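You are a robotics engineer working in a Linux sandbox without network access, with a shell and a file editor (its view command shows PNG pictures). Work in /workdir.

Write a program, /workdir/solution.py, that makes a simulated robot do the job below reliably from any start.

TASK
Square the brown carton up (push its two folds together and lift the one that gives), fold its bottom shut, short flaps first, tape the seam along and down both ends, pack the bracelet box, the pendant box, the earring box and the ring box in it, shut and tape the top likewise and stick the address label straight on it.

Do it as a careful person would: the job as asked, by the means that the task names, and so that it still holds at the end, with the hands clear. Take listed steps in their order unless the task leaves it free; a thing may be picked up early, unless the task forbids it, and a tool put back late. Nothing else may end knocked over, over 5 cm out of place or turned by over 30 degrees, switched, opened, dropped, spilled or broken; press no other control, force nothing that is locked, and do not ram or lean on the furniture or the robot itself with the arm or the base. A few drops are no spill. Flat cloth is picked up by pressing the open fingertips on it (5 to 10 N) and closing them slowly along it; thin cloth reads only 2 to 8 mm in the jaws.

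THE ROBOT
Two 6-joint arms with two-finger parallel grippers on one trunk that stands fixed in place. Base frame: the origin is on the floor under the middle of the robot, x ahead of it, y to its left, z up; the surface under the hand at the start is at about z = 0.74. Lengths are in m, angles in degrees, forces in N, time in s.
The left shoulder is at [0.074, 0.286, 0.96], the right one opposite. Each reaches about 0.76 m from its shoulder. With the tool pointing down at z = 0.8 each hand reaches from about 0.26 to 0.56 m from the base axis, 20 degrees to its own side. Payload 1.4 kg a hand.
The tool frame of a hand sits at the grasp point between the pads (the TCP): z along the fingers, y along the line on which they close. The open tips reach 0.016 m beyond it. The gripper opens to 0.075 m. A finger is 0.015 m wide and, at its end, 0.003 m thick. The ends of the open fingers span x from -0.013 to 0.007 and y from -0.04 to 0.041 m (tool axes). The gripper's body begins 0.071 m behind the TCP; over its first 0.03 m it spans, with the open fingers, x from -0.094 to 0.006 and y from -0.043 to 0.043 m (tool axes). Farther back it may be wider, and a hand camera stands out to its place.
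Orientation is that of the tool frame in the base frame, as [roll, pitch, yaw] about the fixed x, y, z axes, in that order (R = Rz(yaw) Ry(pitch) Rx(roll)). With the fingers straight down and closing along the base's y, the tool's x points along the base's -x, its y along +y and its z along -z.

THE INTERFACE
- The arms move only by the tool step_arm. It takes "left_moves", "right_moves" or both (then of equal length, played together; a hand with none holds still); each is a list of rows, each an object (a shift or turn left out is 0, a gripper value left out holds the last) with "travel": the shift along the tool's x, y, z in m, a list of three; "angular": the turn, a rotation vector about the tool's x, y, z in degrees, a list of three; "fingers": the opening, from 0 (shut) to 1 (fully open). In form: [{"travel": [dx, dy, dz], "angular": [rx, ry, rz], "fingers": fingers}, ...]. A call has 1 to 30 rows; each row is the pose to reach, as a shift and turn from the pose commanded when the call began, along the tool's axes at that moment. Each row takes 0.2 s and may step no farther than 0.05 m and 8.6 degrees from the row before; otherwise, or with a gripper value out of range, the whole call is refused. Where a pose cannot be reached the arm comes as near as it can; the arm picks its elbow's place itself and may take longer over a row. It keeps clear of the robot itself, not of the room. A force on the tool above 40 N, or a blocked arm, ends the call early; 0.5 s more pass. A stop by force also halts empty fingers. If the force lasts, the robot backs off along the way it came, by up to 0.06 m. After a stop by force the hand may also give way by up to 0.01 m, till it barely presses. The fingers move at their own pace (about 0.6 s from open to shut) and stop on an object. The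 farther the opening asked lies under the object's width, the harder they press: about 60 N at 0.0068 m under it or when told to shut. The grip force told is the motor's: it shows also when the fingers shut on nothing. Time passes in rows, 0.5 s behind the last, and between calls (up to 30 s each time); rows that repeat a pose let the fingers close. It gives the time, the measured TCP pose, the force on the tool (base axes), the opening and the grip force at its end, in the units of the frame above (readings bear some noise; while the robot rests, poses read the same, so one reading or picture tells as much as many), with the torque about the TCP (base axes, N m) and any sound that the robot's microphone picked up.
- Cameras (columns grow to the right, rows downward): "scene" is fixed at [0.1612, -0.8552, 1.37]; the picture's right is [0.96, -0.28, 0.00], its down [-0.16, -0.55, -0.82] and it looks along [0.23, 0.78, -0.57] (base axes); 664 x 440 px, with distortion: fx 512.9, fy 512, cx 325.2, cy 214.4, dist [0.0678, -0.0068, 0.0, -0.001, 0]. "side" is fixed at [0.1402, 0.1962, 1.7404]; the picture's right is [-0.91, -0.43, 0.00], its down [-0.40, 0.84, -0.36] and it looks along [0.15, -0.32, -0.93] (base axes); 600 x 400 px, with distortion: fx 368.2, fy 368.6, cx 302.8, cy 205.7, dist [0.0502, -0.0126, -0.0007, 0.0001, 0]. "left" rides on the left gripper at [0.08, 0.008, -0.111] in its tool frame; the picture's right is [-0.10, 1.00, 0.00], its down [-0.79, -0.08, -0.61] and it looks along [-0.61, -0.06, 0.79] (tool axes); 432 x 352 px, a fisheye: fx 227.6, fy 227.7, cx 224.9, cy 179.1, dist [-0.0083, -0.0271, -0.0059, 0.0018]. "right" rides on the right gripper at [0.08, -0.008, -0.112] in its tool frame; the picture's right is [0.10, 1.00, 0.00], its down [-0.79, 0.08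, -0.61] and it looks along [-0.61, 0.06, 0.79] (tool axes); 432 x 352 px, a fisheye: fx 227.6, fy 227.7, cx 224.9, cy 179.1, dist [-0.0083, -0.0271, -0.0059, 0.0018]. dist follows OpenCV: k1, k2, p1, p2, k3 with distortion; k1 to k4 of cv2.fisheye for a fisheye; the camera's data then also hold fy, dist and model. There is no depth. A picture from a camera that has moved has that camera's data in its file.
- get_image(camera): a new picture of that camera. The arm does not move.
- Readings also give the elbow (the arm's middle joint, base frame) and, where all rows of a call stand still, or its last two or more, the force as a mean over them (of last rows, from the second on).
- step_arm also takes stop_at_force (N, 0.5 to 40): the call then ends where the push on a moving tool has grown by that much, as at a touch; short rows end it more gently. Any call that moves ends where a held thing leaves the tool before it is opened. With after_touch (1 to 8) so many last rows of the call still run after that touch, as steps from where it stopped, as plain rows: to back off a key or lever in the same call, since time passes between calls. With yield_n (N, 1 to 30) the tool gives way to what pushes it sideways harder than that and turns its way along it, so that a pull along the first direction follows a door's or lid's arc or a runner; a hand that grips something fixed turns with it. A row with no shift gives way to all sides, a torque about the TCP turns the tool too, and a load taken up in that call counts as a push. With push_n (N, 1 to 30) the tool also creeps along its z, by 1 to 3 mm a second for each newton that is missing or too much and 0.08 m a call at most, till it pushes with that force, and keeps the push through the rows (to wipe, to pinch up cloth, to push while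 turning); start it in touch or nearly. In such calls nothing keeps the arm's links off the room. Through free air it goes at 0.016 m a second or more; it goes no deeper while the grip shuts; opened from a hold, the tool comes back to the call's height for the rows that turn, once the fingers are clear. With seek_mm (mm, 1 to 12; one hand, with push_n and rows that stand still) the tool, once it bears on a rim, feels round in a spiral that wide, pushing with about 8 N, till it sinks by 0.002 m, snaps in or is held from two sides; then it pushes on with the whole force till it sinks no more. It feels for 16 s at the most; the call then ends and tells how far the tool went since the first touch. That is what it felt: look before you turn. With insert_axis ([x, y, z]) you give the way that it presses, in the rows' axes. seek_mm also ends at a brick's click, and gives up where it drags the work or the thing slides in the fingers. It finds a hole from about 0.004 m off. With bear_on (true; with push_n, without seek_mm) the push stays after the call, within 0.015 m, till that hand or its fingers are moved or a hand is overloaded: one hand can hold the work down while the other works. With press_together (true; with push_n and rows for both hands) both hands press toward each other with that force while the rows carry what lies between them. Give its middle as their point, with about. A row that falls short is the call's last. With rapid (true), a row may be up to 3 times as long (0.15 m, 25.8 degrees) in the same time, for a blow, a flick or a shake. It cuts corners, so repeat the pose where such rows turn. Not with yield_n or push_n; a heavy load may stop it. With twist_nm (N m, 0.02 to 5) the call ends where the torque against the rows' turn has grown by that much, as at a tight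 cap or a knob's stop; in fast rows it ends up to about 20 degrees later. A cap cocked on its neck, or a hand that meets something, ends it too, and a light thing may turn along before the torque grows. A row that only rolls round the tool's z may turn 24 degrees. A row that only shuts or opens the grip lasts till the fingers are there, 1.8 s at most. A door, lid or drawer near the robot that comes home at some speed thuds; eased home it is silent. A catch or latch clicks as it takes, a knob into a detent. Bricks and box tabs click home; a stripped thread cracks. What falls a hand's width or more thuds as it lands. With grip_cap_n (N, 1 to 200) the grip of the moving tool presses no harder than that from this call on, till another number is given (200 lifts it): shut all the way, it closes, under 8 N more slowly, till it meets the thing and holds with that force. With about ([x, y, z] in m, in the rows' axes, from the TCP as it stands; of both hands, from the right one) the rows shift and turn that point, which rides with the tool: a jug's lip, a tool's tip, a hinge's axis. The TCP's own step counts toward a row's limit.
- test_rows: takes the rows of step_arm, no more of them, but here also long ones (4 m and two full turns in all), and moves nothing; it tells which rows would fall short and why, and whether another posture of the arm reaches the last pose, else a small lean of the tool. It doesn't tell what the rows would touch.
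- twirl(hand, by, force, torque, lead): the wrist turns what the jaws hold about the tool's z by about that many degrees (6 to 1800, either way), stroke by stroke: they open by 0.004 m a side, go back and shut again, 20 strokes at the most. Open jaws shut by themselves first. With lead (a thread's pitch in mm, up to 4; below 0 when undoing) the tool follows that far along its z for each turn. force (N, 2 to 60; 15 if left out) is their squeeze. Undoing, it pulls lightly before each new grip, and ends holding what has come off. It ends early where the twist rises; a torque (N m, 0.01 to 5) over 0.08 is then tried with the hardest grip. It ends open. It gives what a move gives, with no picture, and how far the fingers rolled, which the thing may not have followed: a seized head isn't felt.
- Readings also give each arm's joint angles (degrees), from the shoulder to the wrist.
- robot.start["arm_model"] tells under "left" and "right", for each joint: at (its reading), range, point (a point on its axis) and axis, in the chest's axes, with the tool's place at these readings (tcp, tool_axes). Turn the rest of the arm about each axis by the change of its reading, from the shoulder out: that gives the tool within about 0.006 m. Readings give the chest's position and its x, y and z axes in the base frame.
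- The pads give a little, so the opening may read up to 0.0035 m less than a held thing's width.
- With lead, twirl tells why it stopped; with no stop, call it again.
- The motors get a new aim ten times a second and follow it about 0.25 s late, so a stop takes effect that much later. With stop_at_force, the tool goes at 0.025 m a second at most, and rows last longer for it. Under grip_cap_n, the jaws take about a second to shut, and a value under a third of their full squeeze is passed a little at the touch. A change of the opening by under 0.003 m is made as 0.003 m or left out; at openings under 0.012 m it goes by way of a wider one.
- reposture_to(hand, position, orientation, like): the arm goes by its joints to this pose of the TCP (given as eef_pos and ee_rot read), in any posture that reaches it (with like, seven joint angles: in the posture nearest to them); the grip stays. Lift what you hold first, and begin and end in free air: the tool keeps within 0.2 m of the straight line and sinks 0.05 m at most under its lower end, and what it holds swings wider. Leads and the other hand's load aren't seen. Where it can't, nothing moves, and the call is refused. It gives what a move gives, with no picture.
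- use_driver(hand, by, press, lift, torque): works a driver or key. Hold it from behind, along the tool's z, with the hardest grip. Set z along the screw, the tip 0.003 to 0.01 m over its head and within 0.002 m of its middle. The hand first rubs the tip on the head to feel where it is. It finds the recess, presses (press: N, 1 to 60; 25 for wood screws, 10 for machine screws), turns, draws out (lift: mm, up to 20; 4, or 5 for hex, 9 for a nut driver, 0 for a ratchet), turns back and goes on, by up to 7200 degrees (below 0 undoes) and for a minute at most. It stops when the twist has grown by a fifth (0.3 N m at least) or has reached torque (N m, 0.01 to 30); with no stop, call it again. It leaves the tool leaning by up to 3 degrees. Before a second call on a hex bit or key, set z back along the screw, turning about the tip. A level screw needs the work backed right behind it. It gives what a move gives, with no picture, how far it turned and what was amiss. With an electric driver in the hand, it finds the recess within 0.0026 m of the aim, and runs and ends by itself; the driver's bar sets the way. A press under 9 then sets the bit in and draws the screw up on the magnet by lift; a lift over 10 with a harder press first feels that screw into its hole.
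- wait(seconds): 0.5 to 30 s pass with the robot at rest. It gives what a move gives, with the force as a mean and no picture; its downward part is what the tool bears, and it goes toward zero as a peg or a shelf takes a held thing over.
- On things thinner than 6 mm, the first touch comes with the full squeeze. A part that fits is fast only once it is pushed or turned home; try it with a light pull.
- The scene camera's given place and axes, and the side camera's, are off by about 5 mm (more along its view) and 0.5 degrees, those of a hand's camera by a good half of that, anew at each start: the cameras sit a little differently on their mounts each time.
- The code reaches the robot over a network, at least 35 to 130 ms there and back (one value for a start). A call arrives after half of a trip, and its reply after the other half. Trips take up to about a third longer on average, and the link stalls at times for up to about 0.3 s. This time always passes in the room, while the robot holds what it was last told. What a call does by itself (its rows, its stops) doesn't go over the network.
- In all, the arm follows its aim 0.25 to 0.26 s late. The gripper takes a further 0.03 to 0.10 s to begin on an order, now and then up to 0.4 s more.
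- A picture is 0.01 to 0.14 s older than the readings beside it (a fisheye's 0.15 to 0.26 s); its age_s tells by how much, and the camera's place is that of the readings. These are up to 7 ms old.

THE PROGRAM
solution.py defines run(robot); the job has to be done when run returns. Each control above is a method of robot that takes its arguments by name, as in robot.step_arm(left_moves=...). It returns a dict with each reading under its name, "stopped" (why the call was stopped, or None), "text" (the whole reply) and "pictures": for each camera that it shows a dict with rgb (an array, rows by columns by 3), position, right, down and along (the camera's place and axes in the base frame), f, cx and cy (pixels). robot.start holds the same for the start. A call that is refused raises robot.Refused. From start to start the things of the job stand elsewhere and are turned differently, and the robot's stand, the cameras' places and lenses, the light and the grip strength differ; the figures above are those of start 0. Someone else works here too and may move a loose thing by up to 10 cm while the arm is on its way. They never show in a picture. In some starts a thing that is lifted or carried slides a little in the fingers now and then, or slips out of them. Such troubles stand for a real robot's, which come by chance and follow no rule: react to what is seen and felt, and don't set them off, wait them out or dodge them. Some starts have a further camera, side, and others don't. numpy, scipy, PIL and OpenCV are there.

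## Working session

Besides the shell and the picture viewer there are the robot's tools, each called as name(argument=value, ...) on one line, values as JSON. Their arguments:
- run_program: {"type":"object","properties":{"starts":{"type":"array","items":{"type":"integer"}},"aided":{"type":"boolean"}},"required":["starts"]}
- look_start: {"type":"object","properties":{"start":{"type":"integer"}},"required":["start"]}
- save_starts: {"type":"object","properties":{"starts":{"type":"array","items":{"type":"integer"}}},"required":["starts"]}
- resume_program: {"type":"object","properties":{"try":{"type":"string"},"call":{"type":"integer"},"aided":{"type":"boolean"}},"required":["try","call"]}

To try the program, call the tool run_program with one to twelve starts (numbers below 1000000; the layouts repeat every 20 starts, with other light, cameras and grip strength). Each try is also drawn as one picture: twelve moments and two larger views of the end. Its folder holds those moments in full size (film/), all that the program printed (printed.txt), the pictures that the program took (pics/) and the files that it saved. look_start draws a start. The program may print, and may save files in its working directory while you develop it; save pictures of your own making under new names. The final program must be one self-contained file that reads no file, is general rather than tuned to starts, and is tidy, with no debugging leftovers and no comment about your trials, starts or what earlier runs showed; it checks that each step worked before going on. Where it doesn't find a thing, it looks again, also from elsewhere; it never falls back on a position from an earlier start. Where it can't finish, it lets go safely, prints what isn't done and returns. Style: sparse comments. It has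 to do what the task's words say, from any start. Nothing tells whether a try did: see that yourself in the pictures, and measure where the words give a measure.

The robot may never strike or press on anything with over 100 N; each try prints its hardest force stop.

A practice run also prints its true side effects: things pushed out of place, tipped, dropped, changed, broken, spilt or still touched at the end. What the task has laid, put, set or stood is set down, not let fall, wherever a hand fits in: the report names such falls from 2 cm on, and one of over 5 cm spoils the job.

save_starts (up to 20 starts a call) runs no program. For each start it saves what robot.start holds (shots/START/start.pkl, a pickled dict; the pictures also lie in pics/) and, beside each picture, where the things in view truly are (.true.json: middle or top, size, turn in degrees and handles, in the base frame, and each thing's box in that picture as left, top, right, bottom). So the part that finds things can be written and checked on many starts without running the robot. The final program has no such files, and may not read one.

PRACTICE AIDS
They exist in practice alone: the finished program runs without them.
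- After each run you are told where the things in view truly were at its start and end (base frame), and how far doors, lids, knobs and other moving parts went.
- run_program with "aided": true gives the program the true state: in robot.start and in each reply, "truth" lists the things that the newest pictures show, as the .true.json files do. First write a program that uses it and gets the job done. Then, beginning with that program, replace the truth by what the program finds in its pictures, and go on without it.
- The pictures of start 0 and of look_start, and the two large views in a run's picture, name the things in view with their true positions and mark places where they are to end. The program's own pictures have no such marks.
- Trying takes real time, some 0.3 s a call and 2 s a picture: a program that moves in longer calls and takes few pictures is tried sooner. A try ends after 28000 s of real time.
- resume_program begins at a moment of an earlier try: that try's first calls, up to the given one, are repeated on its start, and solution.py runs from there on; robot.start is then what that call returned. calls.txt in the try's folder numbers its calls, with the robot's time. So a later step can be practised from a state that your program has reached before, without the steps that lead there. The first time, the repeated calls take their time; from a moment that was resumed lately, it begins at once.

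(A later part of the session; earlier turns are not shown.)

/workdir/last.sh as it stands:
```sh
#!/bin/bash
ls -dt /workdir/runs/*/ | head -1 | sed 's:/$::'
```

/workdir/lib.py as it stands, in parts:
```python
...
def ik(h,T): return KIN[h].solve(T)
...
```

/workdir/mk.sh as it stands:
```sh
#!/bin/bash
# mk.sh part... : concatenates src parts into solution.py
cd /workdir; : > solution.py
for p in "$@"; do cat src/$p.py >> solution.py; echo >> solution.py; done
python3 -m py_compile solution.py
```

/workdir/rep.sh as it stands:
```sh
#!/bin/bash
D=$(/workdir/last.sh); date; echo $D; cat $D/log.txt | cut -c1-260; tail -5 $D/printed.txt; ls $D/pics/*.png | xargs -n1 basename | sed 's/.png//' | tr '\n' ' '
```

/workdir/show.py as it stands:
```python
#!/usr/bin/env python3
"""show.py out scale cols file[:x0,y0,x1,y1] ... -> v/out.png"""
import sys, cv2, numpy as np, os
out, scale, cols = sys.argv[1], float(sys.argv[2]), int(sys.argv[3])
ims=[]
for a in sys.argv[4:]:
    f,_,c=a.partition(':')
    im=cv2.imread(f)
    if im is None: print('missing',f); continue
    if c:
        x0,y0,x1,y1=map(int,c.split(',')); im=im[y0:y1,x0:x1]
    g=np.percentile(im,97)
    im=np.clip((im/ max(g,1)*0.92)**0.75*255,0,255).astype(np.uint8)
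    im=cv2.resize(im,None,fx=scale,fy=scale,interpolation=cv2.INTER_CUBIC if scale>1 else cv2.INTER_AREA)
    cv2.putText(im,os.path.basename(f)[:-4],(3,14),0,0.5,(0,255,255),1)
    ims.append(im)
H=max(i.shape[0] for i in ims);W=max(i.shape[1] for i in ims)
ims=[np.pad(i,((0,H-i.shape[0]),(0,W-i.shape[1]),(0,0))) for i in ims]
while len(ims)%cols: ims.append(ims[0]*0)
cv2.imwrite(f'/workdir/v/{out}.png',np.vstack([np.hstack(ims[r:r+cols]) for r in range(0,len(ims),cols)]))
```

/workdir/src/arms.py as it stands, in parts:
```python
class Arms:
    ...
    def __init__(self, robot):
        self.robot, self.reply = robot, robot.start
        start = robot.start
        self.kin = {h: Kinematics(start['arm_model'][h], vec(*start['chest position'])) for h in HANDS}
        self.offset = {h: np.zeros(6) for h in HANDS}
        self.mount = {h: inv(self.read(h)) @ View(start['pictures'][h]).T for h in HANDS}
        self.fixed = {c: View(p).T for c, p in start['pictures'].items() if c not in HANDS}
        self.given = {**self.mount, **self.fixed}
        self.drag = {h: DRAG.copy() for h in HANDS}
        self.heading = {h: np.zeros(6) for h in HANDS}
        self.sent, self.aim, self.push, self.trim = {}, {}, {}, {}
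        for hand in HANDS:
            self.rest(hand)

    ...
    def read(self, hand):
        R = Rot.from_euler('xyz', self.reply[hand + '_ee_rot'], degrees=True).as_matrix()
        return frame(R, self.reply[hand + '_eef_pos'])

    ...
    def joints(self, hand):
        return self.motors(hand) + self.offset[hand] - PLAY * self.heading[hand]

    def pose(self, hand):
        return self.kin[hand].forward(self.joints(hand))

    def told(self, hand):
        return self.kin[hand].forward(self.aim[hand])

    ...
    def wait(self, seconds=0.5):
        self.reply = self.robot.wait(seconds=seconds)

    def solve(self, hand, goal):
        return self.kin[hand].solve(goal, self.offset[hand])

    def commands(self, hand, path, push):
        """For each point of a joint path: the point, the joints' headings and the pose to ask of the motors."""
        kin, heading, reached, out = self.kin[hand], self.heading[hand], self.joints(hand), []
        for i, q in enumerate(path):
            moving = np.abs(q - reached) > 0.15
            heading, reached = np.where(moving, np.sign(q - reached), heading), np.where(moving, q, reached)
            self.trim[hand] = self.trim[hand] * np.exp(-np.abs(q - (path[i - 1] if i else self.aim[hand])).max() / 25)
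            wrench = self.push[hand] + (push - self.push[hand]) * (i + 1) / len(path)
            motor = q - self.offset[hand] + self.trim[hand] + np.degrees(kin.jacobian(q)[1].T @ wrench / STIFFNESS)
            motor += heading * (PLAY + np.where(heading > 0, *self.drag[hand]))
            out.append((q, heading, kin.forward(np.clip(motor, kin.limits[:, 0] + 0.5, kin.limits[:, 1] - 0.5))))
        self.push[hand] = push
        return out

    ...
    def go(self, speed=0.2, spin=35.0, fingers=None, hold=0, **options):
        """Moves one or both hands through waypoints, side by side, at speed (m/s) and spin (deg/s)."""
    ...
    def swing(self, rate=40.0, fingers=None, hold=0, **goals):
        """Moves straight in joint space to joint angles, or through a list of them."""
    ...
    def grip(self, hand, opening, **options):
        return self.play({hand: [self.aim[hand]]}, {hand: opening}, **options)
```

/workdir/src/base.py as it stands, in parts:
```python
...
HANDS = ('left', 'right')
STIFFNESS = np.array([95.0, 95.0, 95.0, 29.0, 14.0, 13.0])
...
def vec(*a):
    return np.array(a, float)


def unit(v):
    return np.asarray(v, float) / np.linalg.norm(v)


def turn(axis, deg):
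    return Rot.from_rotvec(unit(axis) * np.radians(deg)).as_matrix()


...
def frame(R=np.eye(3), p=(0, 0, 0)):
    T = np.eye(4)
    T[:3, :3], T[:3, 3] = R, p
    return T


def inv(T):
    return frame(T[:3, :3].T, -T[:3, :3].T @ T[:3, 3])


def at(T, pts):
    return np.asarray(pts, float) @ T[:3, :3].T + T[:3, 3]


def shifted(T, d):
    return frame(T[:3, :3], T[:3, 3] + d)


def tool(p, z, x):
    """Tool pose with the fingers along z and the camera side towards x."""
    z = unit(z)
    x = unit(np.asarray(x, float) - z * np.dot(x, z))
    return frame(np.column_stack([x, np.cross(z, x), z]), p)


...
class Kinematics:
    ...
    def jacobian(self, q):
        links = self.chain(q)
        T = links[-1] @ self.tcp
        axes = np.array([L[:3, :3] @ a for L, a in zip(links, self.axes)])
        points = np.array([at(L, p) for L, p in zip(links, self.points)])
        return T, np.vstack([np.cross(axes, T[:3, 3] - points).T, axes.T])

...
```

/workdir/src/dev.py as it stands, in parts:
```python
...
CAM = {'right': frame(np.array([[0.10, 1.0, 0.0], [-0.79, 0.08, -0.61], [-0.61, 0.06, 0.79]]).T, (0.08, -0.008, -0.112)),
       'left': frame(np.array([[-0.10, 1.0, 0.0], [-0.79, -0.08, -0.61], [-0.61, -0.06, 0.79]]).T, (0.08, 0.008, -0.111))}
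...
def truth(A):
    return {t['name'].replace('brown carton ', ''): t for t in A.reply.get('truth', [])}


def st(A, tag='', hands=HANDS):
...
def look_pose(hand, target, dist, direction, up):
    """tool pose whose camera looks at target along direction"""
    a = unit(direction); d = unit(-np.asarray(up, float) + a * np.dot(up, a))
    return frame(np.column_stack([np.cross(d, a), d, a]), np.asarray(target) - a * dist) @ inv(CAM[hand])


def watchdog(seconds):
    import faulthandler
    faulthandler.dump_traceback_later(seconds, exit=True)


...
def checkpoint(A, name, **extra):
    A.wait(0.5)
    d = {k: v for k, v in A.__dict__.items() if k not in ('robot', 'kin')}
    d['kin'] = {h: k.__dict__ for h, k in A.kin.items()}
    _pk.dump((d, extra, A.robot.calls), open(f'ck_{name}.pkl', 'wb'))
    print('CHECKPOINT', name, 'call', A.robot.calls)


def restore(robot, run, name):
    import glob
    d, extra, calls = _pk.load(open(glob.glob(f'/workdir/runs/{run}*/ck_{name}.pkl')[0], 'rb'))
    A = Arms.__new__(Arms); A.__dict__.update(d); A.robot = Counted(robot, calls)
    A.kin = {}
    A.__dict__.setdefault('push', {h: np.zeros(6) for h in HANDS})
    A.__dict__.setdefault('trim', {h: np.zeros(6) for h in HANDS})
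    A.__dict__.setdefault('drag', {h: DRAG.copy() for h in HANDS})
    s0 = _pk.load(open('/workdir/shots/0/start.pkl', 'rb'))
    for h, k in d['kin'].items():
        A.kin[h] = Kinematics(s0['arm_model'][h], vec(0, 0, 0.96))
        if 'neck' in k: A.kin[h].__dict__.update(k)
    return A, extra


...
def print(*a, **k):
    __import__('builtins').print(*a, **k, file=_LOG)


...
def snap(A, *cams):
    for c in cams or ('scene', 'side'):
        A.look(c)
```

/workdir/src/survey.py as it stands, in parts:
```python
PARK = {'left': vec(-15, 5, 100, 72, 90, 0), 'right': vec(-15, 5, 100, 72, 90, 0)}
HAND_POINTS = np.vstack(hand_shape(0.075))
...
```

```bash
cd /workdir
python3 - <<'E'
s=open('src/arms.py').read()
s=s.replace("""            motor = q - self.offset[hand] + self.trim[hand] + np.degrees(kin.jacobian(q)[1].T @ wrench / STIFFNESS)
""","""            T, J = kin.jacobian(q)
            weight, centre = self.load[hand]
            wrench = wrench + weight * np.r_[Z, np.cross(T[:3, :3] @ centre, Z)]
            motor = q - self.offset[hand] + self.trim[hand] + np.degrees(J.T @ wrench / STIFFNESS)
""")
s=s.replace("        self.sent, self.aim,","        self.load = dict.fromkeys(HANDS, (0.0, Z))\n        self.sent, self.aim,")
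open('src/arms.py','w').write(s)
s=open('src/dev.py').read()
s=s.replace("    A.__dict__.setdefault('drag'","    A.__dict__.setdefault('load', dict.fromkeys(HANDS, (0.0, Z)))\n    A.__dict__.setdefault('drag'")
s+='''

def gun_truth(A):
    t = truth(A).get('red tape gun')
    print('    gun', None if t is None else {k: v for k, v in t.items() if k not in ('name', 'box')})
'''
open('src/dev.py','w').write(s)
E
cat > src/x.py <<'E'
ROLLER=vec(0.141,-0.05,0)
def gun_pose(c,s,p,gam):
    g=np.radians(gam); x=s*np.cos(g)+Z*np.sin(g); y=s*np.sin(g)-Z*np.cos(g)
    R=np.column_stack([x,y,np.cross(x,y)]); return frame(R,c+s*p[0]+Z*p[1]-R@ROLLER)
G=tool((-0.05,-0.018,-0.002),turn(Y,-18)@-Z,X)
def run(robot):
    watchdog(900)
    A,e=restore(robot,'026_start17','cal'); F=e['F']
    gun=frame(turn(Z,21),(0.519,-0.479,0.769))
    T=gun@G; print(A.solve('right',T))
    above=shifted(T,-T[:3,2]*0.1)
    A.swing(right=A.solve('right',shifted(above,Z*0.04))[0],fingers=0.06,hold=1); st(A,'above'); snap(A,'right')
    A.go(right=[above,T],speed=0.1,hold=1); st(A,'at'); snap(A,'right')
    A.grip('right',0); st(A,'grip'); gun_truth(A)
    A.go(right=shifted(T,Z*0.1),speed=0.08,hold=2); st(A,'lift'); print(A.aim['right']-A.joints('right'),A.reply['right_moment']); snap(A,'side','right'); A.wait(); gun_truth(A)
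    A.load['right']=(4.0,at(inv(G),(0.03,0,0)))
    A.go(right=shifted(T,Z*0.16),speed=0.08,hold=2); st(A,'lift2'); print(A.aim['right']-A.joints('right'),A.reply['right_moment'])
    c=vec(0.47,-0.25,0.751); s=turn(Z,100)@X
    up=gun_pose(c,s,(-0.06,0.08),-100)@G; print(A.solve('right',up))
    A.swing(right=A.solve('right',up)[0],rate=25,hold=2); st(A,'up'); print(A.aim['right']-A.joints('right'),A.reply['right_moment'])
    A.swing(left=A.solve('left',look_pose('left',c+vec(0,-0.06,0.08),0.22,(0.5,-1,-0.5),-Z))[0],hold=1); snap(A,'scene','side','left','right'); A.wait(); gun_truth(A)
    checkpoint(A,'gun',F=F)
E
./mk.sh base arms vision survey dev x; cat > t.py <<'E'
exec(open('lib.py').read()); exec(open('src/x.py').read())
for yaw in (0,10,21,30): P(yaw,ik('right',frame(turn(Z,yaw),(0.519,-0.479,0.769))@G), ik('right',frame(turn(Z,yaw),(0.38,-0.505,0.769))@G))
c=vec(0.47,-0.25,0.751); s=turn(Z,100)@X
P(ik('right',gun_pose(c,s,(-0.06,0.08),-100)@G),ik('right',gun_pose(c,s,(0.1,0.012),-100)@G),ik('right',gun_pose(c,s,(0.1,0.012),-30)@G))
for up in (Z,-Z): T=look_pose('left',c+vec(0,-0.06,0.08),0.22,(0.5,-1,-0.5),up); P(ik('left',T),T[:3,3])
E
python3 t.py
```

```text
0 (array([-31.9602,  37.7996, 113.3583,  13.4303,  80.5857, 149.3165]), np.float64(-31.316475239524294)) (array([-51.599 ,  25.9152, 135.5964,   7.0778,  75.9853, 129.8081]), np.float64(-11.808097516356298))
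10 (array([-34.6144,  40.8664, 107.1245,  18.9859,  77.4652, 136.8219]), np.float64(-18.821943872847356)) (array([-53.6737,  29.469 , 128.6582,  13.6732,  73.9207, 117.4864]), np.float64(0.5136325373260036))
21 (array([-36.6871,  45.1927,  98.3891,  26.5651,  74.8609, 123.6254]), np.float64(-5.625441476836855)) (array([-54.7944,  33.8582, 120.1302,  21.4526,  72.5684, 104.9049]), np.float64(13.095103358874795))
30 (array([-37.7397,  49.458 ,  89.8218,  33.7032,  73.3822, 113.2864]), np.float64(4.713626433665937)) (array([-54.9558,  37.7214, 112.6338,  28.0084,  72.0721,  95.3024]), np.float64(22.69760957964978))
(array([ -3.3644, -11.4415, 133.555 , -14.1332,  80.3503, -13.6173]), np.float64(41.44496915796327)) (array([ 29.5623,  -1.1592, 141.7589, -31.4868, 111.6544,  -3.2164]), np.float64(33.241079645489265)) (array([-24.3058,  46.0752, 137.4794, -79.8746,  40.7919,  50.7879]), np.float64(8.125394261527944))
(array([  53.3591,   88.2733,   67.3501,  -79.401 ,   80.2484, -171.8963]), np.float64(-53.89633879012172)) [ 0.4369 -0.2437  0.8687]
(array([54.2975, 76.6889, 13.7493, 61.6357, 85.6518, -2.3502]), np.float64(-56.63840838154466)) [ 0.4353 -0.2407  0.8611]
```

```bash
cd /workdir; sed -i 's/gun=frame(turn(Z,21),(0.519,-0.479,0.769))/gun=frame(turn(Z,21),(0.519,-0.479,0.769))@frame(p=(-0.05,-0.018,0))@frame(turn(Z,10))@frame(p=(0.05,0.018,0))/; s/c+vec(0,-0.06,0.08),0.22,(0.5,-1,-0.5),-Z/c+vec(0,-0.0,0.06),0.3,(0.6,-1,-0.3),-Z/' src/x.py; ./mk.sh base arms vision survey dev x; cat > t.py <<'E'
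exec(open('lib.py').read()); exec(open('src/x.py').read())
c=vec(0.47,-0.25,0.751)
T=look_pose('left',c+vec(0,-0.0,0.06),0.3,(0.6,-1,-0.3),-Z); P(ik('left',T),T[:3,3])
E
python3 t.py
```

```text
(array([49.9396, 38.8906, 88.5194, 15.0419, 84.3866, -1.4852]), np.float64(69.73076057693748)) [ 0.3882 -0.1138  0.8475]
```

resume_program(try="026_start17", call=34, aided=true)

```text
start 17: the program ran to its end; ended at 85 s after 19 calls; force stops 0; side effects: parcel gun is still touched; picture: runs/029_start17/film.png
truly, at the start (base frame, m): brown carton middle [0.468, -0.131, 0.742], turned -91.0 degrees; bracelet box middle [0.666, -0.05, 0.753], turned 44.0 degrees; brown carton inside top [0.426, -0.131, 0.813], turned -91.0 degrees; pendant box middle [0.543, 0.116, 0.755], turned 130.0 degrees; earring box middle [0.398, 0.126, 0.754], turned -22.0 degrees; ring box middle [0.356, 0.236, 0.759], turned -83.0 degrees; address label middle [0.639, 0.101, 0.815], turned -88.0 degrees; brown carton front bottom flap middle [0.384, -0.13, 0.742], turned to 0.0 degrees (shut 90.0, open 0.0); brown carton left bottom flap middle [0.389, -0.1, 0.748], turned to 0.0 degrees (shut 90.0, open 0.0); brown carton back bottom flap middle [0.382, -0.27, 0.751], turned to 0.0 degrees (shut 90.0, open 0.0); care box middle [0.475, 0.455, 0.755], turned -90.0 degrees; brown carton left wall middle [0.469, -0.101, 0.748], turned to 2.0 degrees (shut 90.0, open 0.0); brown carton right bottom flap middle [0.386, -0.3, 0.744], turned to -0.0 degrees (shut 90.0, open 0.0); brown carton back wall middle [0.466, -0.271, 0.751], turned to 178.0 degrees (shut 90.0, open 0.0); brown carton right wall middle [0.466, -0.302, 0.744], turned to 2.0 degrees (shut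 90.0, open 0.0); brown carton left top flap middle [0.549, -0.103, 0.748], turned to 0.0 degrees (shut 90.0, open 0.0)
truly, at the end (base frame, m): brown carton middle [0.468, -0.131, 0.742], turned -91.0 degrees; bracelet box middle [0.666, -0.05, 0.753], turned 44.0 degrees; brown carton inside top [0.426, -0.131, 0.813], turned -91.0 degrees; pendant box middle [0.543, 0.116, 0.755], turned 130.0 degrees; earring box middle [0.398, 0.126, 0.754], turned -22.0 degrees; ring box middle [0.356, 0.236, 0.759], turned -83.0 degrees; address label middle [0.639, 0.101, 0.815], turned -88.0 degrees; red tape gun middle [0.455, -0.34, 0.963], turned -104.0 degrees; brown carton left bottom flap middle [0.389, -0.1, 0.748], turned to 0.0 degrees (shut 90.0, open 0.0); brown carton front bottom flap middle [0.384, -0.13, 0.742], turned to 0.0 degrees (shut 90.0, open 0.0); brown carton left wall middle [0.469, -0.101, 0.748], turned to 2.0 degrees (shut 90.0, open 0.0); brown carton back bottom flap middle [0.382, -0.27, 0.751], turned to 0.0 degrees (shut 90.0, open 0.0); brown carton left top flap middle [0.549, -0.103, 0.748], turned to 0.0 degrees (shut 90.0, open 0.0); brown carton back wall middle [0.466, -0.271, 0.751], turned to 178.0 degrees (shut 90.0, open 0.0); brown carton front top flap middle [0.552, -0.133, 0.742], turned to 0.0 degrees (shut 90.0, open 0.0); brown carton right bottom flap middle [0.386, -0.3, 0.744], turned to -0.0 degrees (shut 90.0, open 0.0)
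truly, parts that move: brown carton front bottom flap turns from 90 (shut) to 0 (open) degrees: 0 at the start, 0 to 0 on the way, 0 at the end; brown carton left bottom flap turns from 90 (shut) to 0 (open) degrees: 0 at the start, 0 to 0 on the way, 0 at the end; brown carton back bottom flap turns from 90 (shut) to 0 (open) degrees: 0 at the start, 0 to 0 on the way, 0 at the end; brown carton left wall turns from 90 (shut) to 0 (open) degrees: 2 at the start, 2 to 2 on the way, 2 at the end; brown carton right bottom flap turns from 90 (shut) to 0 (open) degrees: -0 at the start, -0 to -0 on the way, -0 at the end; brown carton back wall turns from 90 (shut) to 0 (open) degrees: 178 at the start, 178 to 178 on the way, 178 at the end; brown carton right wall turns from 90 (shut) to 0 (open) degrees: 2 at the start, 2 to 2 on the way, 2 at the end; brown carton left top flap turns from 90 (shut) to 0 (open) degrees: 0 at the start, 0 to 0 on the way, 0 at the end
```

```bash
cd /workdir; ./rep.sh
```

```text
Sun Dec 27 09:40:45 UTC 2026
/workdir/runs/029_start17
(array([-37.6851,  48.3006,  92.0965,  32.8671,  73.269 , 112.3065]), np.float64(5.511938607018074))
[58.8] above stop=None | l p[0.314 0.373 0.981] lag[0 2 5] 0.7d F[ 1  0 -1] w74.9 | r p[ 0.454 -0.529  0.902] lag[1 1 0] 0.2d F[-5  6 -1] w60.1
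[61.3] at stop=None | l p[0.314 0.373 0.981] lag[0 3 5] 0.7d F[ 0 -1 -1] w74.9 | r p[ 0.477 -0.515  0.766] lag[-2 -1 -1] 0.4d F[ 1 -2  3] w60.1
[62.7] grip stop=None | l p[0.314 0.373 0.981] lag[0 3 5] 0.7d F[ 1  0 -2] w74.9 | r p[ 0.479 -0.517  0.765] lag[ 1 -4 -2] 1.1d F[-8  5  1] w21.8
    gun {'centre': [0.503, -0.477, 0.769], 'size': [0.307, 0.125, 0.058], 'yaw': 29.0, 'tilt': 0, 'foot_top_z': [0.74, 0.798], 'handles': [[0.43, -0.538, 0.769]]}
[65.1] lift stop=None | l p[0.314 0.373 0.981] lag[0 3 5] 0.7d F[ 1 -1 -2] w74.9 | r p[ 0.468 -0.51   0.845] lag[-11   4 -22] 4.2d F[-1  0 -9] w21.8
[-0.0737 -2.3275 -0.3134 -1.2745 -1.6583  0.2381] [-0.14, 0.12, -0.04]
    gun {'centre': [0.49, -0.469, 0.847], 'size': [0.307, 0.125, 0.058], 'yaw': 31.0, 'tilt': 4, 'foot_top_z': [0.808, 0.887], 'handles': [[0.419, -0.532, 0.85]]}
[68.2] lift2 stop=None | l p[0.315 0.373 0.981] lag[0 3 5] 0.8d F[ 1 -1 -3] w74.9 | r p[ 0.474 -0.514  0.917] lag[ -5  -1 -10] 2.6d F[ 0  0 -9] w21.8
[-0.0737 -1.0006  0.2022 -1.117  -1.5583 -0.4619] [-0.39, 0.26, 0.12]
(array([ -3.3644, -11.4415, 133.555 , -14.1332,  80.3503, -13.6173]), np.float64(41.4640646315821))
[77.6] up stop=None | l p[0.315 0.373 0.982] lag[1 3 6] 1.0d F[ 1 -1 -1] w74.9 | r p[ 0.476 -0.309  1.013] lag[ -6  -1 -12] 3.3d F[ 8 -2 -2] w21.8
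[ 0.247  -0.1017  0.0359 -3.1336 -0.0769 -0.2857] [0.22, 0.15, 0.03]
    gun {'centre': [0.456, -0.34, 0.963], 'size': [0.307, 0.125, 0.058], 'yaw': -104.0, 'tilt': 86, 'foot_top_z': [0.799, 1.126], 'handles': [[0.457, -0.307, 1.052]]}
CHECKPOINT gun call 53
047_right 049_right 053_side 054_right 062_scene 063_side 064_left 065_right 
```

```bash
cd /workdir; D=$(./last.sh)/pics; ./show.py a 1.35 3 $D/047_right.png $D/049_right.png $D/054_right.png $D/062_scene.png:150,0,582,352 $D/064_left.png $D/065_right.png
```

```text
(no output)
```

View /workdir/v/a.png

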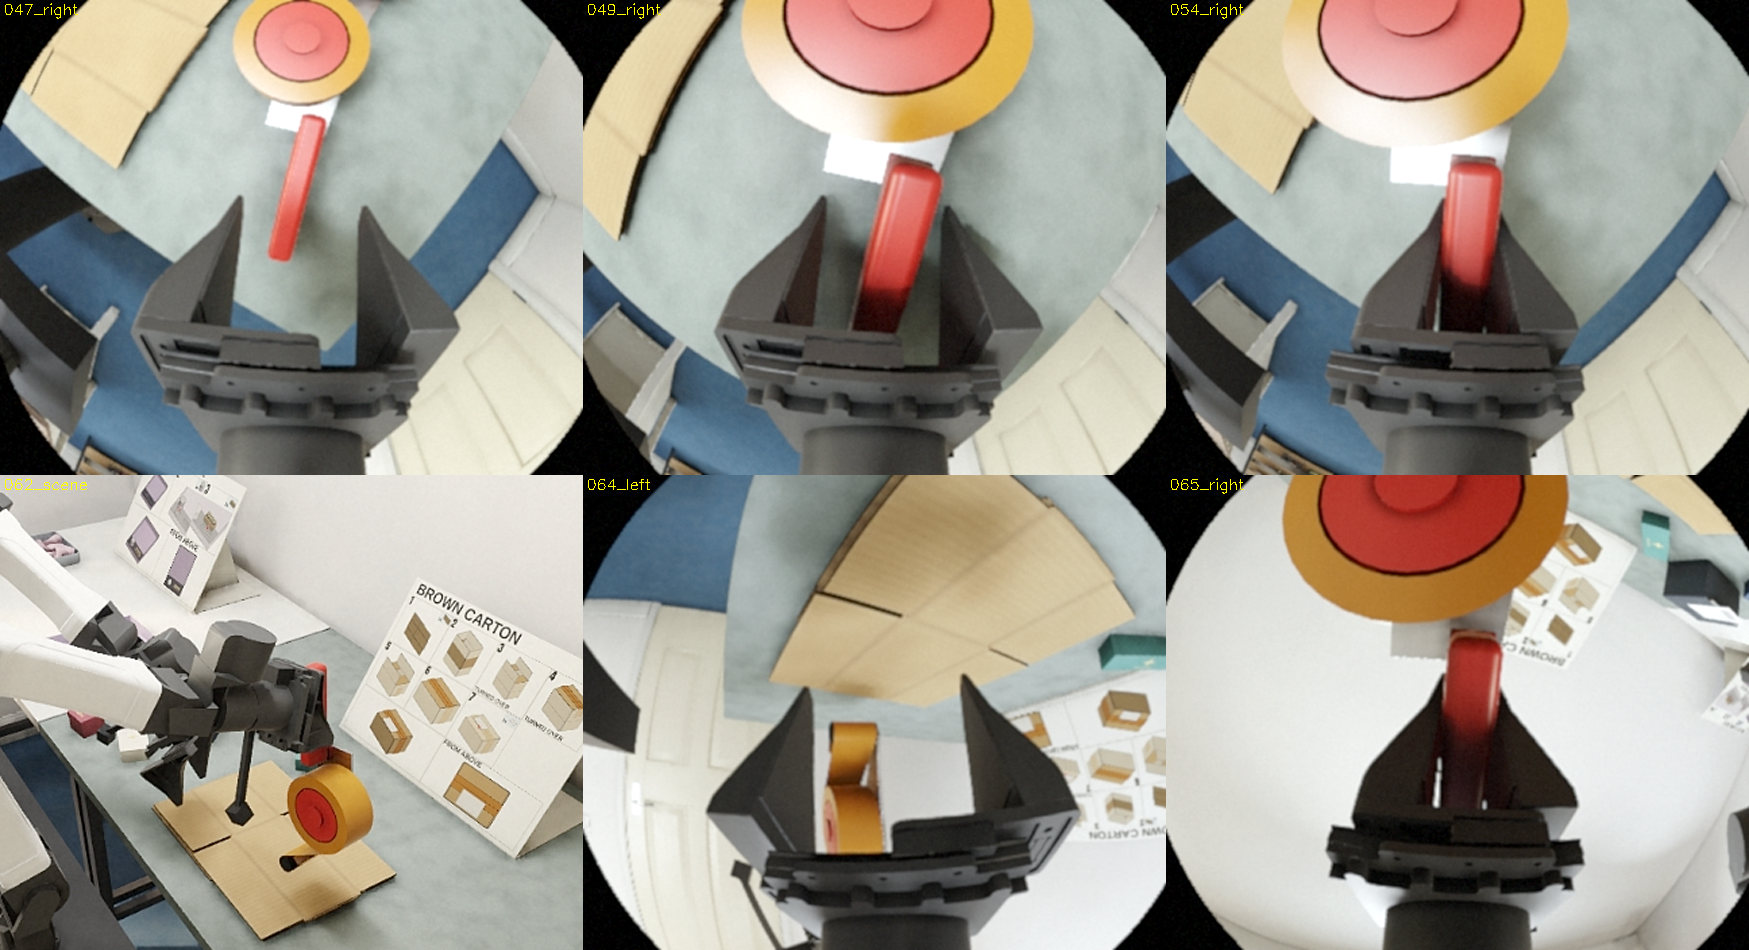

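```bash
cd /workdir; python3 - <<'E'
s=open('src/x.py').read()
s=s[:s.index('def run')]+'''def run(robot):
    watchdog(900)
    A,e=restore(robot,'029_start17','gun'); F=e['F']
    A.load['right']=(6.0,at(inv(G),(0.03,0,0)))
    c=vec(0.47,-0.25,0.751); s=turn(Z,100)@X
    A.go(left=shifted(A.told('left'),vec(-0.03,0.12,0.03)))
    def step(tag,p,gam,f=0,speed=0.05):
        A.go(right=gun_pose(c,s,p,gam)@G,speed=speed,spin=20,hold=2,push=dict(right=-Z*f)); st(A,tag,['right'])
        g=A.pose('right')@inv(G); r=at(g,ROLLER)-c; print('      roller',np.round([r@s*1000,r[2]*1000],1),(A.aim['right']-A.joints('right')).round(1))
        snap(A,'scene'); A.wait(); T=truth(A); print('     ',{n:(t.get('centre'),t.get('yaw'),t.get('tilt')) for n,t in T.items() if n=='brown carton' or 'tape' in n})
    step('near',(-0.06,0.03),-100)
    step('down',(-0.06,0.012),-100,6)
    step('roll1',(-0.02,0.012),-100,8)
    step('roll2',(0.06,0.012),-100,8)
    checkpoint(A,'rolled',F=F)
    step('lift',(0.08,0.04),-100,0)
    step('lift2',(0.10,0.06),-100,0)
    snap(A,'left','side')
'''
open('src/x.py','w').write(s)
E
./mk.sh base arms vision survey dev x
```

```text
(no output)
```

resume_program(try="029_start17", call=53, aided=true)

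```text
start 17: the program ran to its end; ended at 106 s after 22 calls; force stops 0; side effects: parcel gun is still touched; picture: runs/030_start17/film.png
truly, at the start (base frame, m): brown carton middle [0.468, -0.131, 0.742], turned -91.0 degrees; bracelet box middle [0.666, -0.05, 0.753], turned 44.0 degrees; brown carton inside top [0.426, -0.131, 0.813], turned -91.0 degrees; pendant box middle [0.543, 0.116, 0.755], turned 130.0 degrees; earring box middle [0.398, 0.126, 0.754], turned -22.0 degrees; ring box middle [0.356, 0.236, 0.759], turned -83.0 degrees; address label middle [0.639, 0.101, 0.815], turned -88.0 degrees; brown carton front bottom flap middle [0.384, -0.13, 0.742], turned to 0.0 degrees (shut 90.0, open 0.0); brown carton left bottom flap middle [0.389, -0.1, 0.748], turned to 0.0 degrees (shut 90.0, open 0.0); brown carton back bottom flap middle [0.382, -0.27, 0.751], turned to 0.0 degrees (shut 90.0, open 0.0); care box middle [0.475, 0.455, 0.755], turned -90.0 degrees; brown carton left wall middle [0.469, -0.101, 0.748], turned to 2.0 degrees (shut 90.0, open 0.0); brown carton right bottom flap middle [0.386, -0.3, 0.744], turned to -0.0 degrees (shut 90.0, open 0.0); brown carton back wall middle [0.466, -0.271, 0.751], turned to 178.0 degrees (shut 90.0, open 0.0); brown carton right wall middle [0.466, -0.302, 0.744], turned to 2.0 degrees (shut 90.0, open 0.0); brown carton left top flap middle [0.549, -0.103, 0.748], turned to 0.0 degrees (shut 90.0, open 0.0)
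truly, at the end (base frame, m): brown carton middle [0.468, -0.131, 0.742], turned -91.0 degrees; bracelet box middle [0.666, -0.05, 0.753], turned 44.0 degrees; brown carton inside top [0.426, -0.131, 0.813], turned -91.0 degrees; pendant box middle [0.543, 0.116, 0.755], turned 130.0 degrees; earring box middle [0.398, 0.126, 0.754], turned -22.0 degrees; ring box middle [0.356, 0.236, 0.759], turned -83.0 degrees; address label middle [0.639, 0.101, 0.815], turned -88.0 degrees; red tape gun middle [0.438, -0.183, 0.949], turned -87.0 degrees; brown carton left bottom flap middle [0.389, -0.1, 0.748], turned to 0.0 degrees (shut 90.0, open 0.0); brown carton front bottom flap middle [0.384, -0.13, 0.742], turned to 0.1 degrees (shut 90.0, open 0.0); brown carton left wall middle [0.469, -0.101, 0.748], turned to 2.0 degrees (shut 90.0, open 0.0); brown carton left top flap middle [0.549, -0.102, 0.748], turned to 0.0 degrees (shut 90.0, open 0.0); brown carton back wall middle [0.466, -0.271, 0.751], turned to 178.0 degrees (shut 90.0, open 0.0); brown carton back bottom flap middle [0.382, -0.27, 0.751], turned to 0.0 degrees (shut 90.0, open 0.0); brown carton front top flap middle [0.552, -0.133, 0.742], turned to 0.0 degrees (shut 90.0, open 0.0); brown carton right wall middle [0.466, -0.302, 0.744], turned to 2.0 degrees (shut 90.0, open 0.0)
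truly, parts that move: brown carton front bottom flap turns from 90 (shut) to 0 (open) degrees: 0 at the start, 0 to 0.1 on the way, 0.1 at the end; brown carton left bottom flap turns from 90 (shut) to 0 (open) degrees: 0 at the start, 0 to 0 on the way, 0 at the end; brown carton back bottom flap turns from 90 (shut) to 0 (open) degrees: 0 at the start, 0 to 0 on the way, 0 at the end; brown carton left wall turns from 90 (shut) to 0 (open) degrees: 2 at the start, 2 to 2 on the way, 2 at the end; brown carton right bottom flap turns from 90 (shut) to 0 (open) degrees: -0 at the start, -0 to -0 on the way, 0 at the end; brown carton back wall turns from 90 (shut) to 0 (open) degrees: 178 at the start, 178 to 178 on the way, 178 at the end; brown carton right wall turns from 90 (shut) to 0 (open) degrees: 2 at the start, 2 to 2 on the way, 2 at the end; brown carton left top flap turns from 90 (shut) to 0 (open) degrees: 0 at the start, 0 to 0 on the way, 0 at the end
```

```bash
cd /workdir; ./rep.sh; D=$(./last.sh)/pics; ./show.py a 2.2 3 $(ls $D/*_scene.png | sed 's/$/:220,150,480,370/')
```

```text
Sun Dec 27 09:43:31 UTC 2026
/workdir/runs/030_start17
[88.7] near stop=None | r p[ 0.479 -0.306  0.969] lag[-3  1 -5] 2.3d F[-2  0  1] w21.8
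      roller [-57.   24.8] [ 0.1 -0.1  0.8 -3.1  0.7  0.3]
      {'brown carton': ([0.468, -0.131, 0.742], -91.0, 0), 'red tape gun': ([0.464, -0.336, 0.918], -92.0, 88)}
[91.3] down stop=None | r p[ 0.485 -0.309  0.96 ] lag[ 3 -2  3] 0.9d F[ 0 -2  5] w21.8
      roller [-63.7  15.1] [ 0.1 -0.2  0.3  0.6 -0.4  0. ]
      {'brown carton': ([0.468, -0.132, 0.745], -91.0, 2), 'red tape gun': ([0.472, -0.34, 0.909], -75.0, 91)}
[94.3] roll1 stop=None | r p[ 0.477 -0.275  0.961] lag[ 2 -7  4] 1.9d F[ 6 -3  1] w21.8
      roller [-31.8  16.1] [ 0.5  0.2  0.   0.7 -0.9  1.1]
      {'brown carton': ([0.468, -0.132, 0.745], -91.0, 2), 'red tape gun': ([0.464, -0.306, 0.911], -77.0, 91)}
[98.0] roll2 stop=None | r p[ 0.467 -0.194  0.964] lag[ 6 -5  7] 2.3d F[-5 -4  4] w21.8
      roller [51.  19.1] [ 0.4 -0.3  0.4  1.6 -1.1  1. ]
      {'brown carton': ([0.468, -0.131, 0.742], -91.0, 0), 'red tape gun': ([0.456, -0.225, 0.913], -72.0, 92)}
CHECKPOINT rolled call 67
[102.1] lift stop=None | r p[ 0.455 -0.172  0.979] lag[-3 -2 -5] 1.8d F[  1  -2 -11] w21.8
      roller [77.7 34.7] [ 0.2  0.2  0.1 -2.1  0.3 -0.2]
      {'brown carton': ([0.468, -0.131, 0.742], -91.0, 0), 'red tape gun': ([0.441, -0.203, 0.929], -90.0, 88)}
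[104.9] lift2 stop=None | r p[ 0.452 -0.153  1.   ] lag[-3 -3 -5] 1.3d F[  1  -2 -10] w21.8
      roller [96.5 55.1] [ 0.3  0.2 -0.2 -1.4  0.2 -0.1]
      {'brown carton': ([0.468, -0.131, 0.742], -91.0, 0), 'red tape gun': ([0.438, -0.183, 0.949], -87.0, 89)}
072_scene 075_scene 078_scene 081_scene 085_scene 088_scene 090_left 091_side 
```

View /workdir/v/a.png

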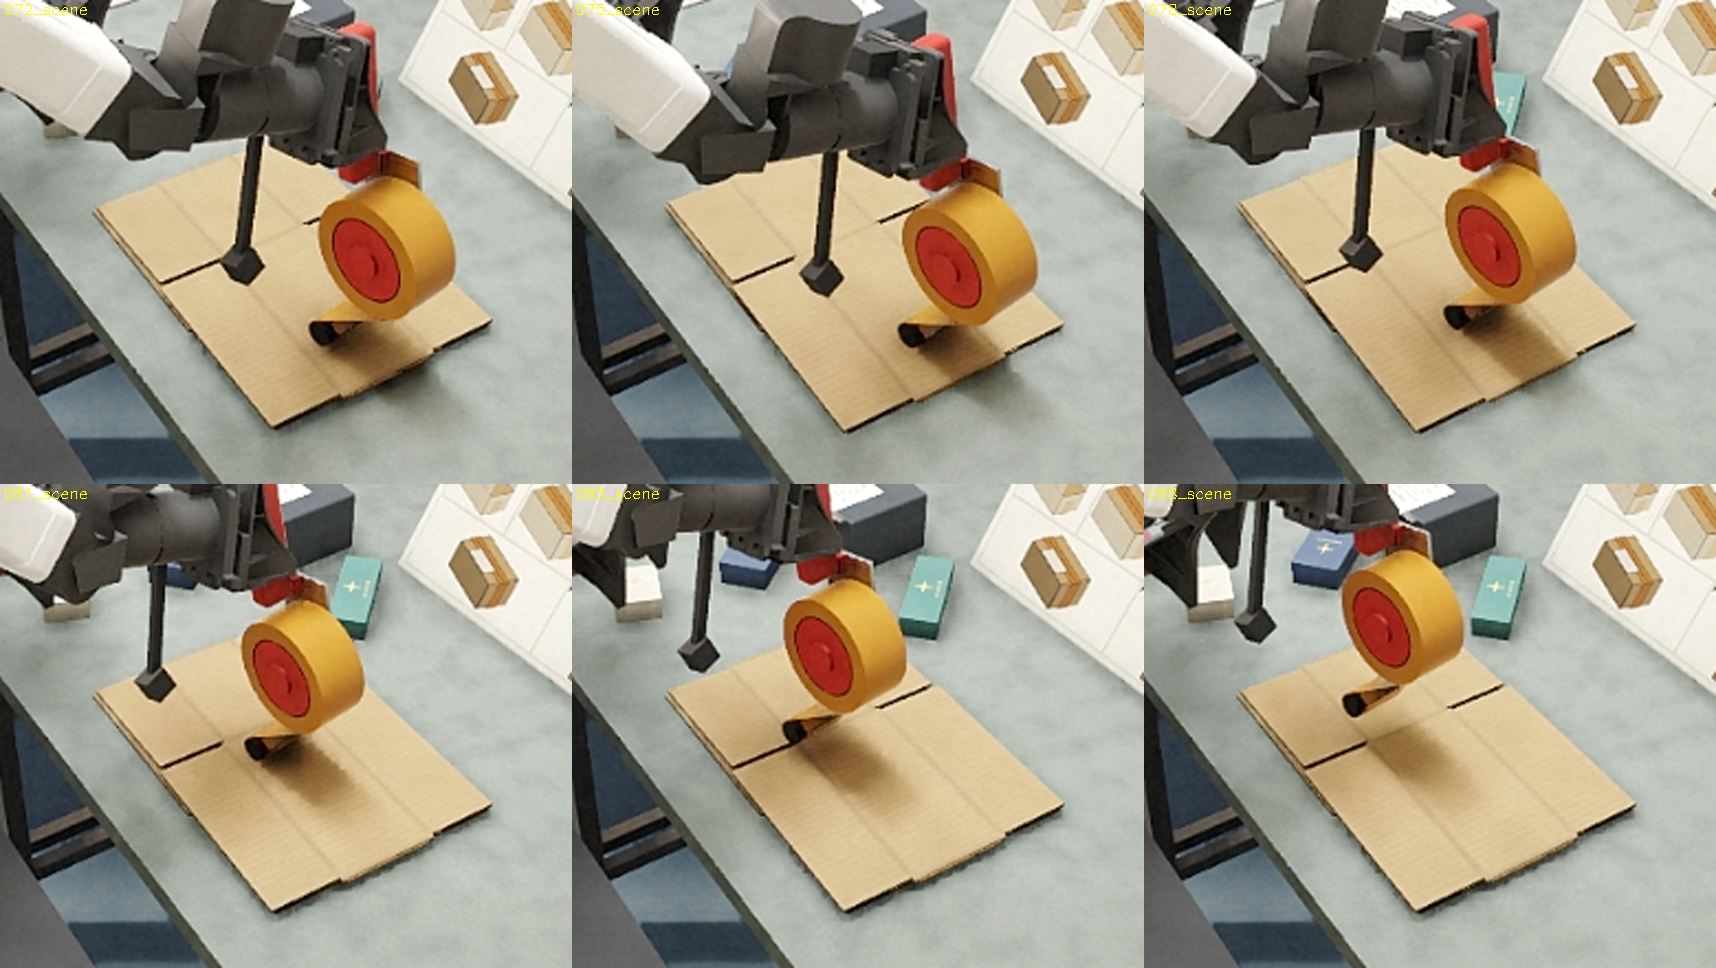

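```bash
cd /workdir; python3 - <<'E'
s=open('src/x.py').read()
s=s[:s.index('def run')]+'''def best_look(A,hand,target,dist,direction):
    d=unit(direction); u=unit(np.cross(d,X+0.3*Y)); 
    Ts=np.array([look_pose(hand,target,dist,turn(np.cross(d,turn(d,r)@u),0)@d,turn(d,r)@u) for r in range(0,360,10)])
    for T in Ts: pass
    q,room=A.solve(hand,Ts); return q[room.argmax()],room.max(),Ts[room.argmax()]
def run(robot):
    watchdog(900)
    A,e=restore(robot,'029_start17','gun'); F=e['F']
    A.load['right']=(6.0,at(inv(G),(0.03,0,0)))
    A.swing(left=PARK['left'])
    p=vec(0.40,-0.02,0.86)
    def gun(yaw): R=turn(Z,yaw); return frame(R,p-R@ROLLER)
    A.swing(right=A.solve('right',gun(90)@G)[0],rate=25,hold=1)
    out=[]
    for tag,yaw,d,dist in (('axis',90,(0,-0.05,-1),0.15),('front',90,(0,-1,-0.5),0.16),('y-',135,(0.3,-1,-0.5),0.16),('y+',50,(0.6,-1,-0.5),0.16)):
        A.swing(left=PARK['left'])
        A.go(right=gun(yaw)@G,hold=1)
        # aim the upper part of the picture at the roller
        best=None
        for r in range(0,360,10):
            dd=unit(d); u=turn(dd,r)@unit(np.cross(dd,X+0.3*Y)); T=look_pose('left',p,dist,dd,u)
            C=T@CAM['left']; C=frame(C[:3,:3]@turn(X,-22),C[:3,3]); T=C@inv(CAM['left'])
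            q,room=A.solve('left',T); pts=at(T,HAND_POINTS)
            if pts[:,2].min()>0.79 and (best is None or room>best[0]): best=(room,q,T)
        print(tag,best[:2],best[2][:3,3])
        if best[0]>0:
            A.swing(left=best[1],hold=1); snap(A,'left'); A.wait(); gun_truth(A)
'''
open('src/x.py','w').write(s)
E
./mk.sh base arms vision survey dev x
```

```text
(no output)
```

resume_program(try="029_start17", call=53, aided=true)

```text
start 17: the program ran to its end; ended at 146 s after 25 calls; force stops 0; side effects: parcel gun is still touched; picture: runs/031_start17/film.png
truly, at the start (base frame, m): brown carton middle [0.468, -0.131, 0.742], turned -91.0 degrees; bracelet box middle [0.666, -0.05, 0.753], turned 44.0 degrees; brown carton inside top [0.426, -0.131, 0.813], turned -91.0 degrees; pendant box middle [0.543, 0.116, 0.755], turned 130.0 degrees; earring box middle [0.398, 0.126, 0.754], turned -22.0 degrees; ring box middle [0.356, 0.236, 0.759], turned -83.0 degrees; address label middle [0.639, 0.101, 0.815], turned -88.0 degrees; brown carton front bottom flap middle [0.384, -0.13, 0.742], turned to 0.0 degrees (shut 90.0, open 0.0); brown carton left bottom flap middle [0.389, -0.1, 0.748], turned to 0.0 degrees (shut 90.0, open 0.0); brown carton back bottom flap middle [0.382, -0.27, 0.751], turned to 0.0 degrees (shut 90.0, open 0.0); care box middle [0.475, 0.455, 0.755], turned -90.0 degrees; brown carton left wall middle [0.469, -0.101, 0.748], turned to 2.0 degrees (shut 90.0, open 0.0); brown carton right bottom flap middle [0.386, -0.3, 0.744], turned to -0.0 degrees (shut 90.0, open 0.0); brown carton back wall middle [0.466, -0.271, 0.751], turned to 178.0 degrees (shut 90.0, open 0.0); brown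 carton right wall middle [0.466, -0.302, 0.744], turned to 2.0 degrees (shut 90.0, open 0.0); brown carton left top flap middle [0.549, -0.103, 0.748], turned to 0.0 degrees (shut 90.0, open 0.0)
truly, at the end (base frame, m): brown carton middle [0.468, -0.131, 0.742], turned -91.0 degrees; bracelet box middle [0.666, -0.05, 0.753], turned 44.0 degrees; brown carton inside top [0.426, -0.131, 0.813], turned -91.0 degrees; pendant box middle [0.543, 0.116, 0.755], turned 130.0 degrees; earring box middle [0.398, 0.126, 0.754], turned -22.0 degrees; ring box middle [0.356, 0.236, 0.759], turned -83.0 degrees; address label middle [0.639, 0.101, 0.815], turned -88.0 degrees; red tape gun middle [0.224, -0.099, 0.839], turned 85.0 degrees; brown carton front bottom flap middle [0.384, -0.13, 0.742], turned to 0.0 degrees (shut 90.0, open 0.0); brown carton left bottom flap middle [0.389, -0.1, 0.748], turned to 0.0 degrees (shut 90.0, open 0.0); brown carton left wall middle [0.469, -0.101, 0.748], turned to 2.0 degrees (shut 90.0, open 0.0); brown carton back bottom flap middle [0.382, -0.27, 0.751], turned to 0.0 degrees (shut 90.0, open 0.0); brown carton right bottom flap middle [0.386, -0.3, 0.744], turned to -0.0 degrees (shut 90.0, open 0.0); brown carton left top flap middle [0.549, -0.103, 0.748], turned to 0.0 degrees (shut 90.0, open 0.0); brown carton front top flap middle [0.552, -0.133, 0.742], turned to 0.0 degrees (shut 90.0, open 0.0); brown carton back wall middle [0.466, -0.271, 0.751], turned to 178.0 degrees (shut 90.0, open 0.0)
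truly, parts that move: brown carton front bottom flap turns from 90 (shut) to 0 (open) degrees: 0 at the start, 0 to 0 on the way, 0 at the end; brown carton left bottom flap turns from 90 (shut) to 0 (open) degrees: 0 at the start, 0 to 0 on the way, 0 at the end; brown carton back bottom flap turns from 90 (shut) to 0 (open) degrees: 0 at the start, 0 to 0 on the way, 0 at the end; brown carton left wall turns from 90 (shut) to 0 (open) degrees: 2 at the start, 2 to 2 on the way, 2 at the end; brown carton right bottom flap turns from 90 (shut) to 0 (open) degrees: -0 at the start, -0 to -0 on the way, -0 at the end; brown carton back wall turns from 90 (shut) to 0 (open) degrees: 178 at the start, 178 to 178 on the way, 178 at the end; brown carton right wall turns from 90 (shut) to 0 (open) degrees: 2 at the start, 2 to 2 on the way, 2 at the end; brown carton left top flap turns from 90 (shut) to 0 (open) degrees: 0 at the start, 0 to 0 on the way, 0 at the end
```

```bash
cd /workdir; ./rep.sh; D=$(./last.sh)/pics; ./show.py a 2 2 $(ls $D/*_left.png)
```

```text
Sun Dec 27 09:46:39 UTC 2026
/workdir/runs/031_start17
axis (np.float64(27.070381306126222), array([ 59.4454,  39.0917,  78.05  ,  59.3638, 104.1818, -88.2376])) [ 0.3576 -0.0401  0.8824]
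    gun {'centre': [0.342, -0.167, 0.85], 'size': [0.307, 0.125, 0.058], 'yaw': 88.0, 'tilt': 4, 'foot_top_z': [0.81, 0.891], 'handles': [[0.356, -0.261, 0.858]]}
front (np.float64(55.56759873369036), array([ 36.3674,  14.8776, 113.3311,  12.9632,  57.1209, -54.9822])) [ 0.3819 -0.0115  0.9133]
    gun {'centre': [0.342, -0.16, 0.859], 'size': [0.307, 0.125, 0.058], 'yaw': 90.0, 'tilt': 3, 'foot_top_z': [0.822, 0.896], 'handles': [[0.358, -0.254, 0.864]]}
MISS right -14.9 [  6.  77.  14. 100.  76.  50.]
y- (np.float64(61.02966865230084), array([ 37.6849,  14.8096, 113.4226,   7.4962,  66.3469, -28.5918])) [ 0.3897 -0.0146  0.9157]
    gun {'centre': [0.492, -0.155, 0.804], 'size': [0.307, 0.125, 0.058], 'yaw': 134.0, 'tilt': 16, 'foot_top_z': [0.733, 0.876], 'handles': [[0.567, -0.208, 0.827]]}
MISS right -45.0 [ 32. -23. 157.  28.  85. 163.]
y+ (np.float64(60.11237749730056), array([ 32.9131,  16.2238, 114.3399,   2.1079,  66.1296,   2.0809])) [ 0.4044 -0.0048  0.9146]
    gun {'centre': [0.224, -0.099, 0.839], 'size': [0.307, 0.125, 0.058], 'yaw': 85.0, 'tilt': 26, 'foot_top_z': [0.749, 0.929], 'handles': [[0.232, -0.188, 0.871]]}
080_left 088_left 094_left 101_left 
```

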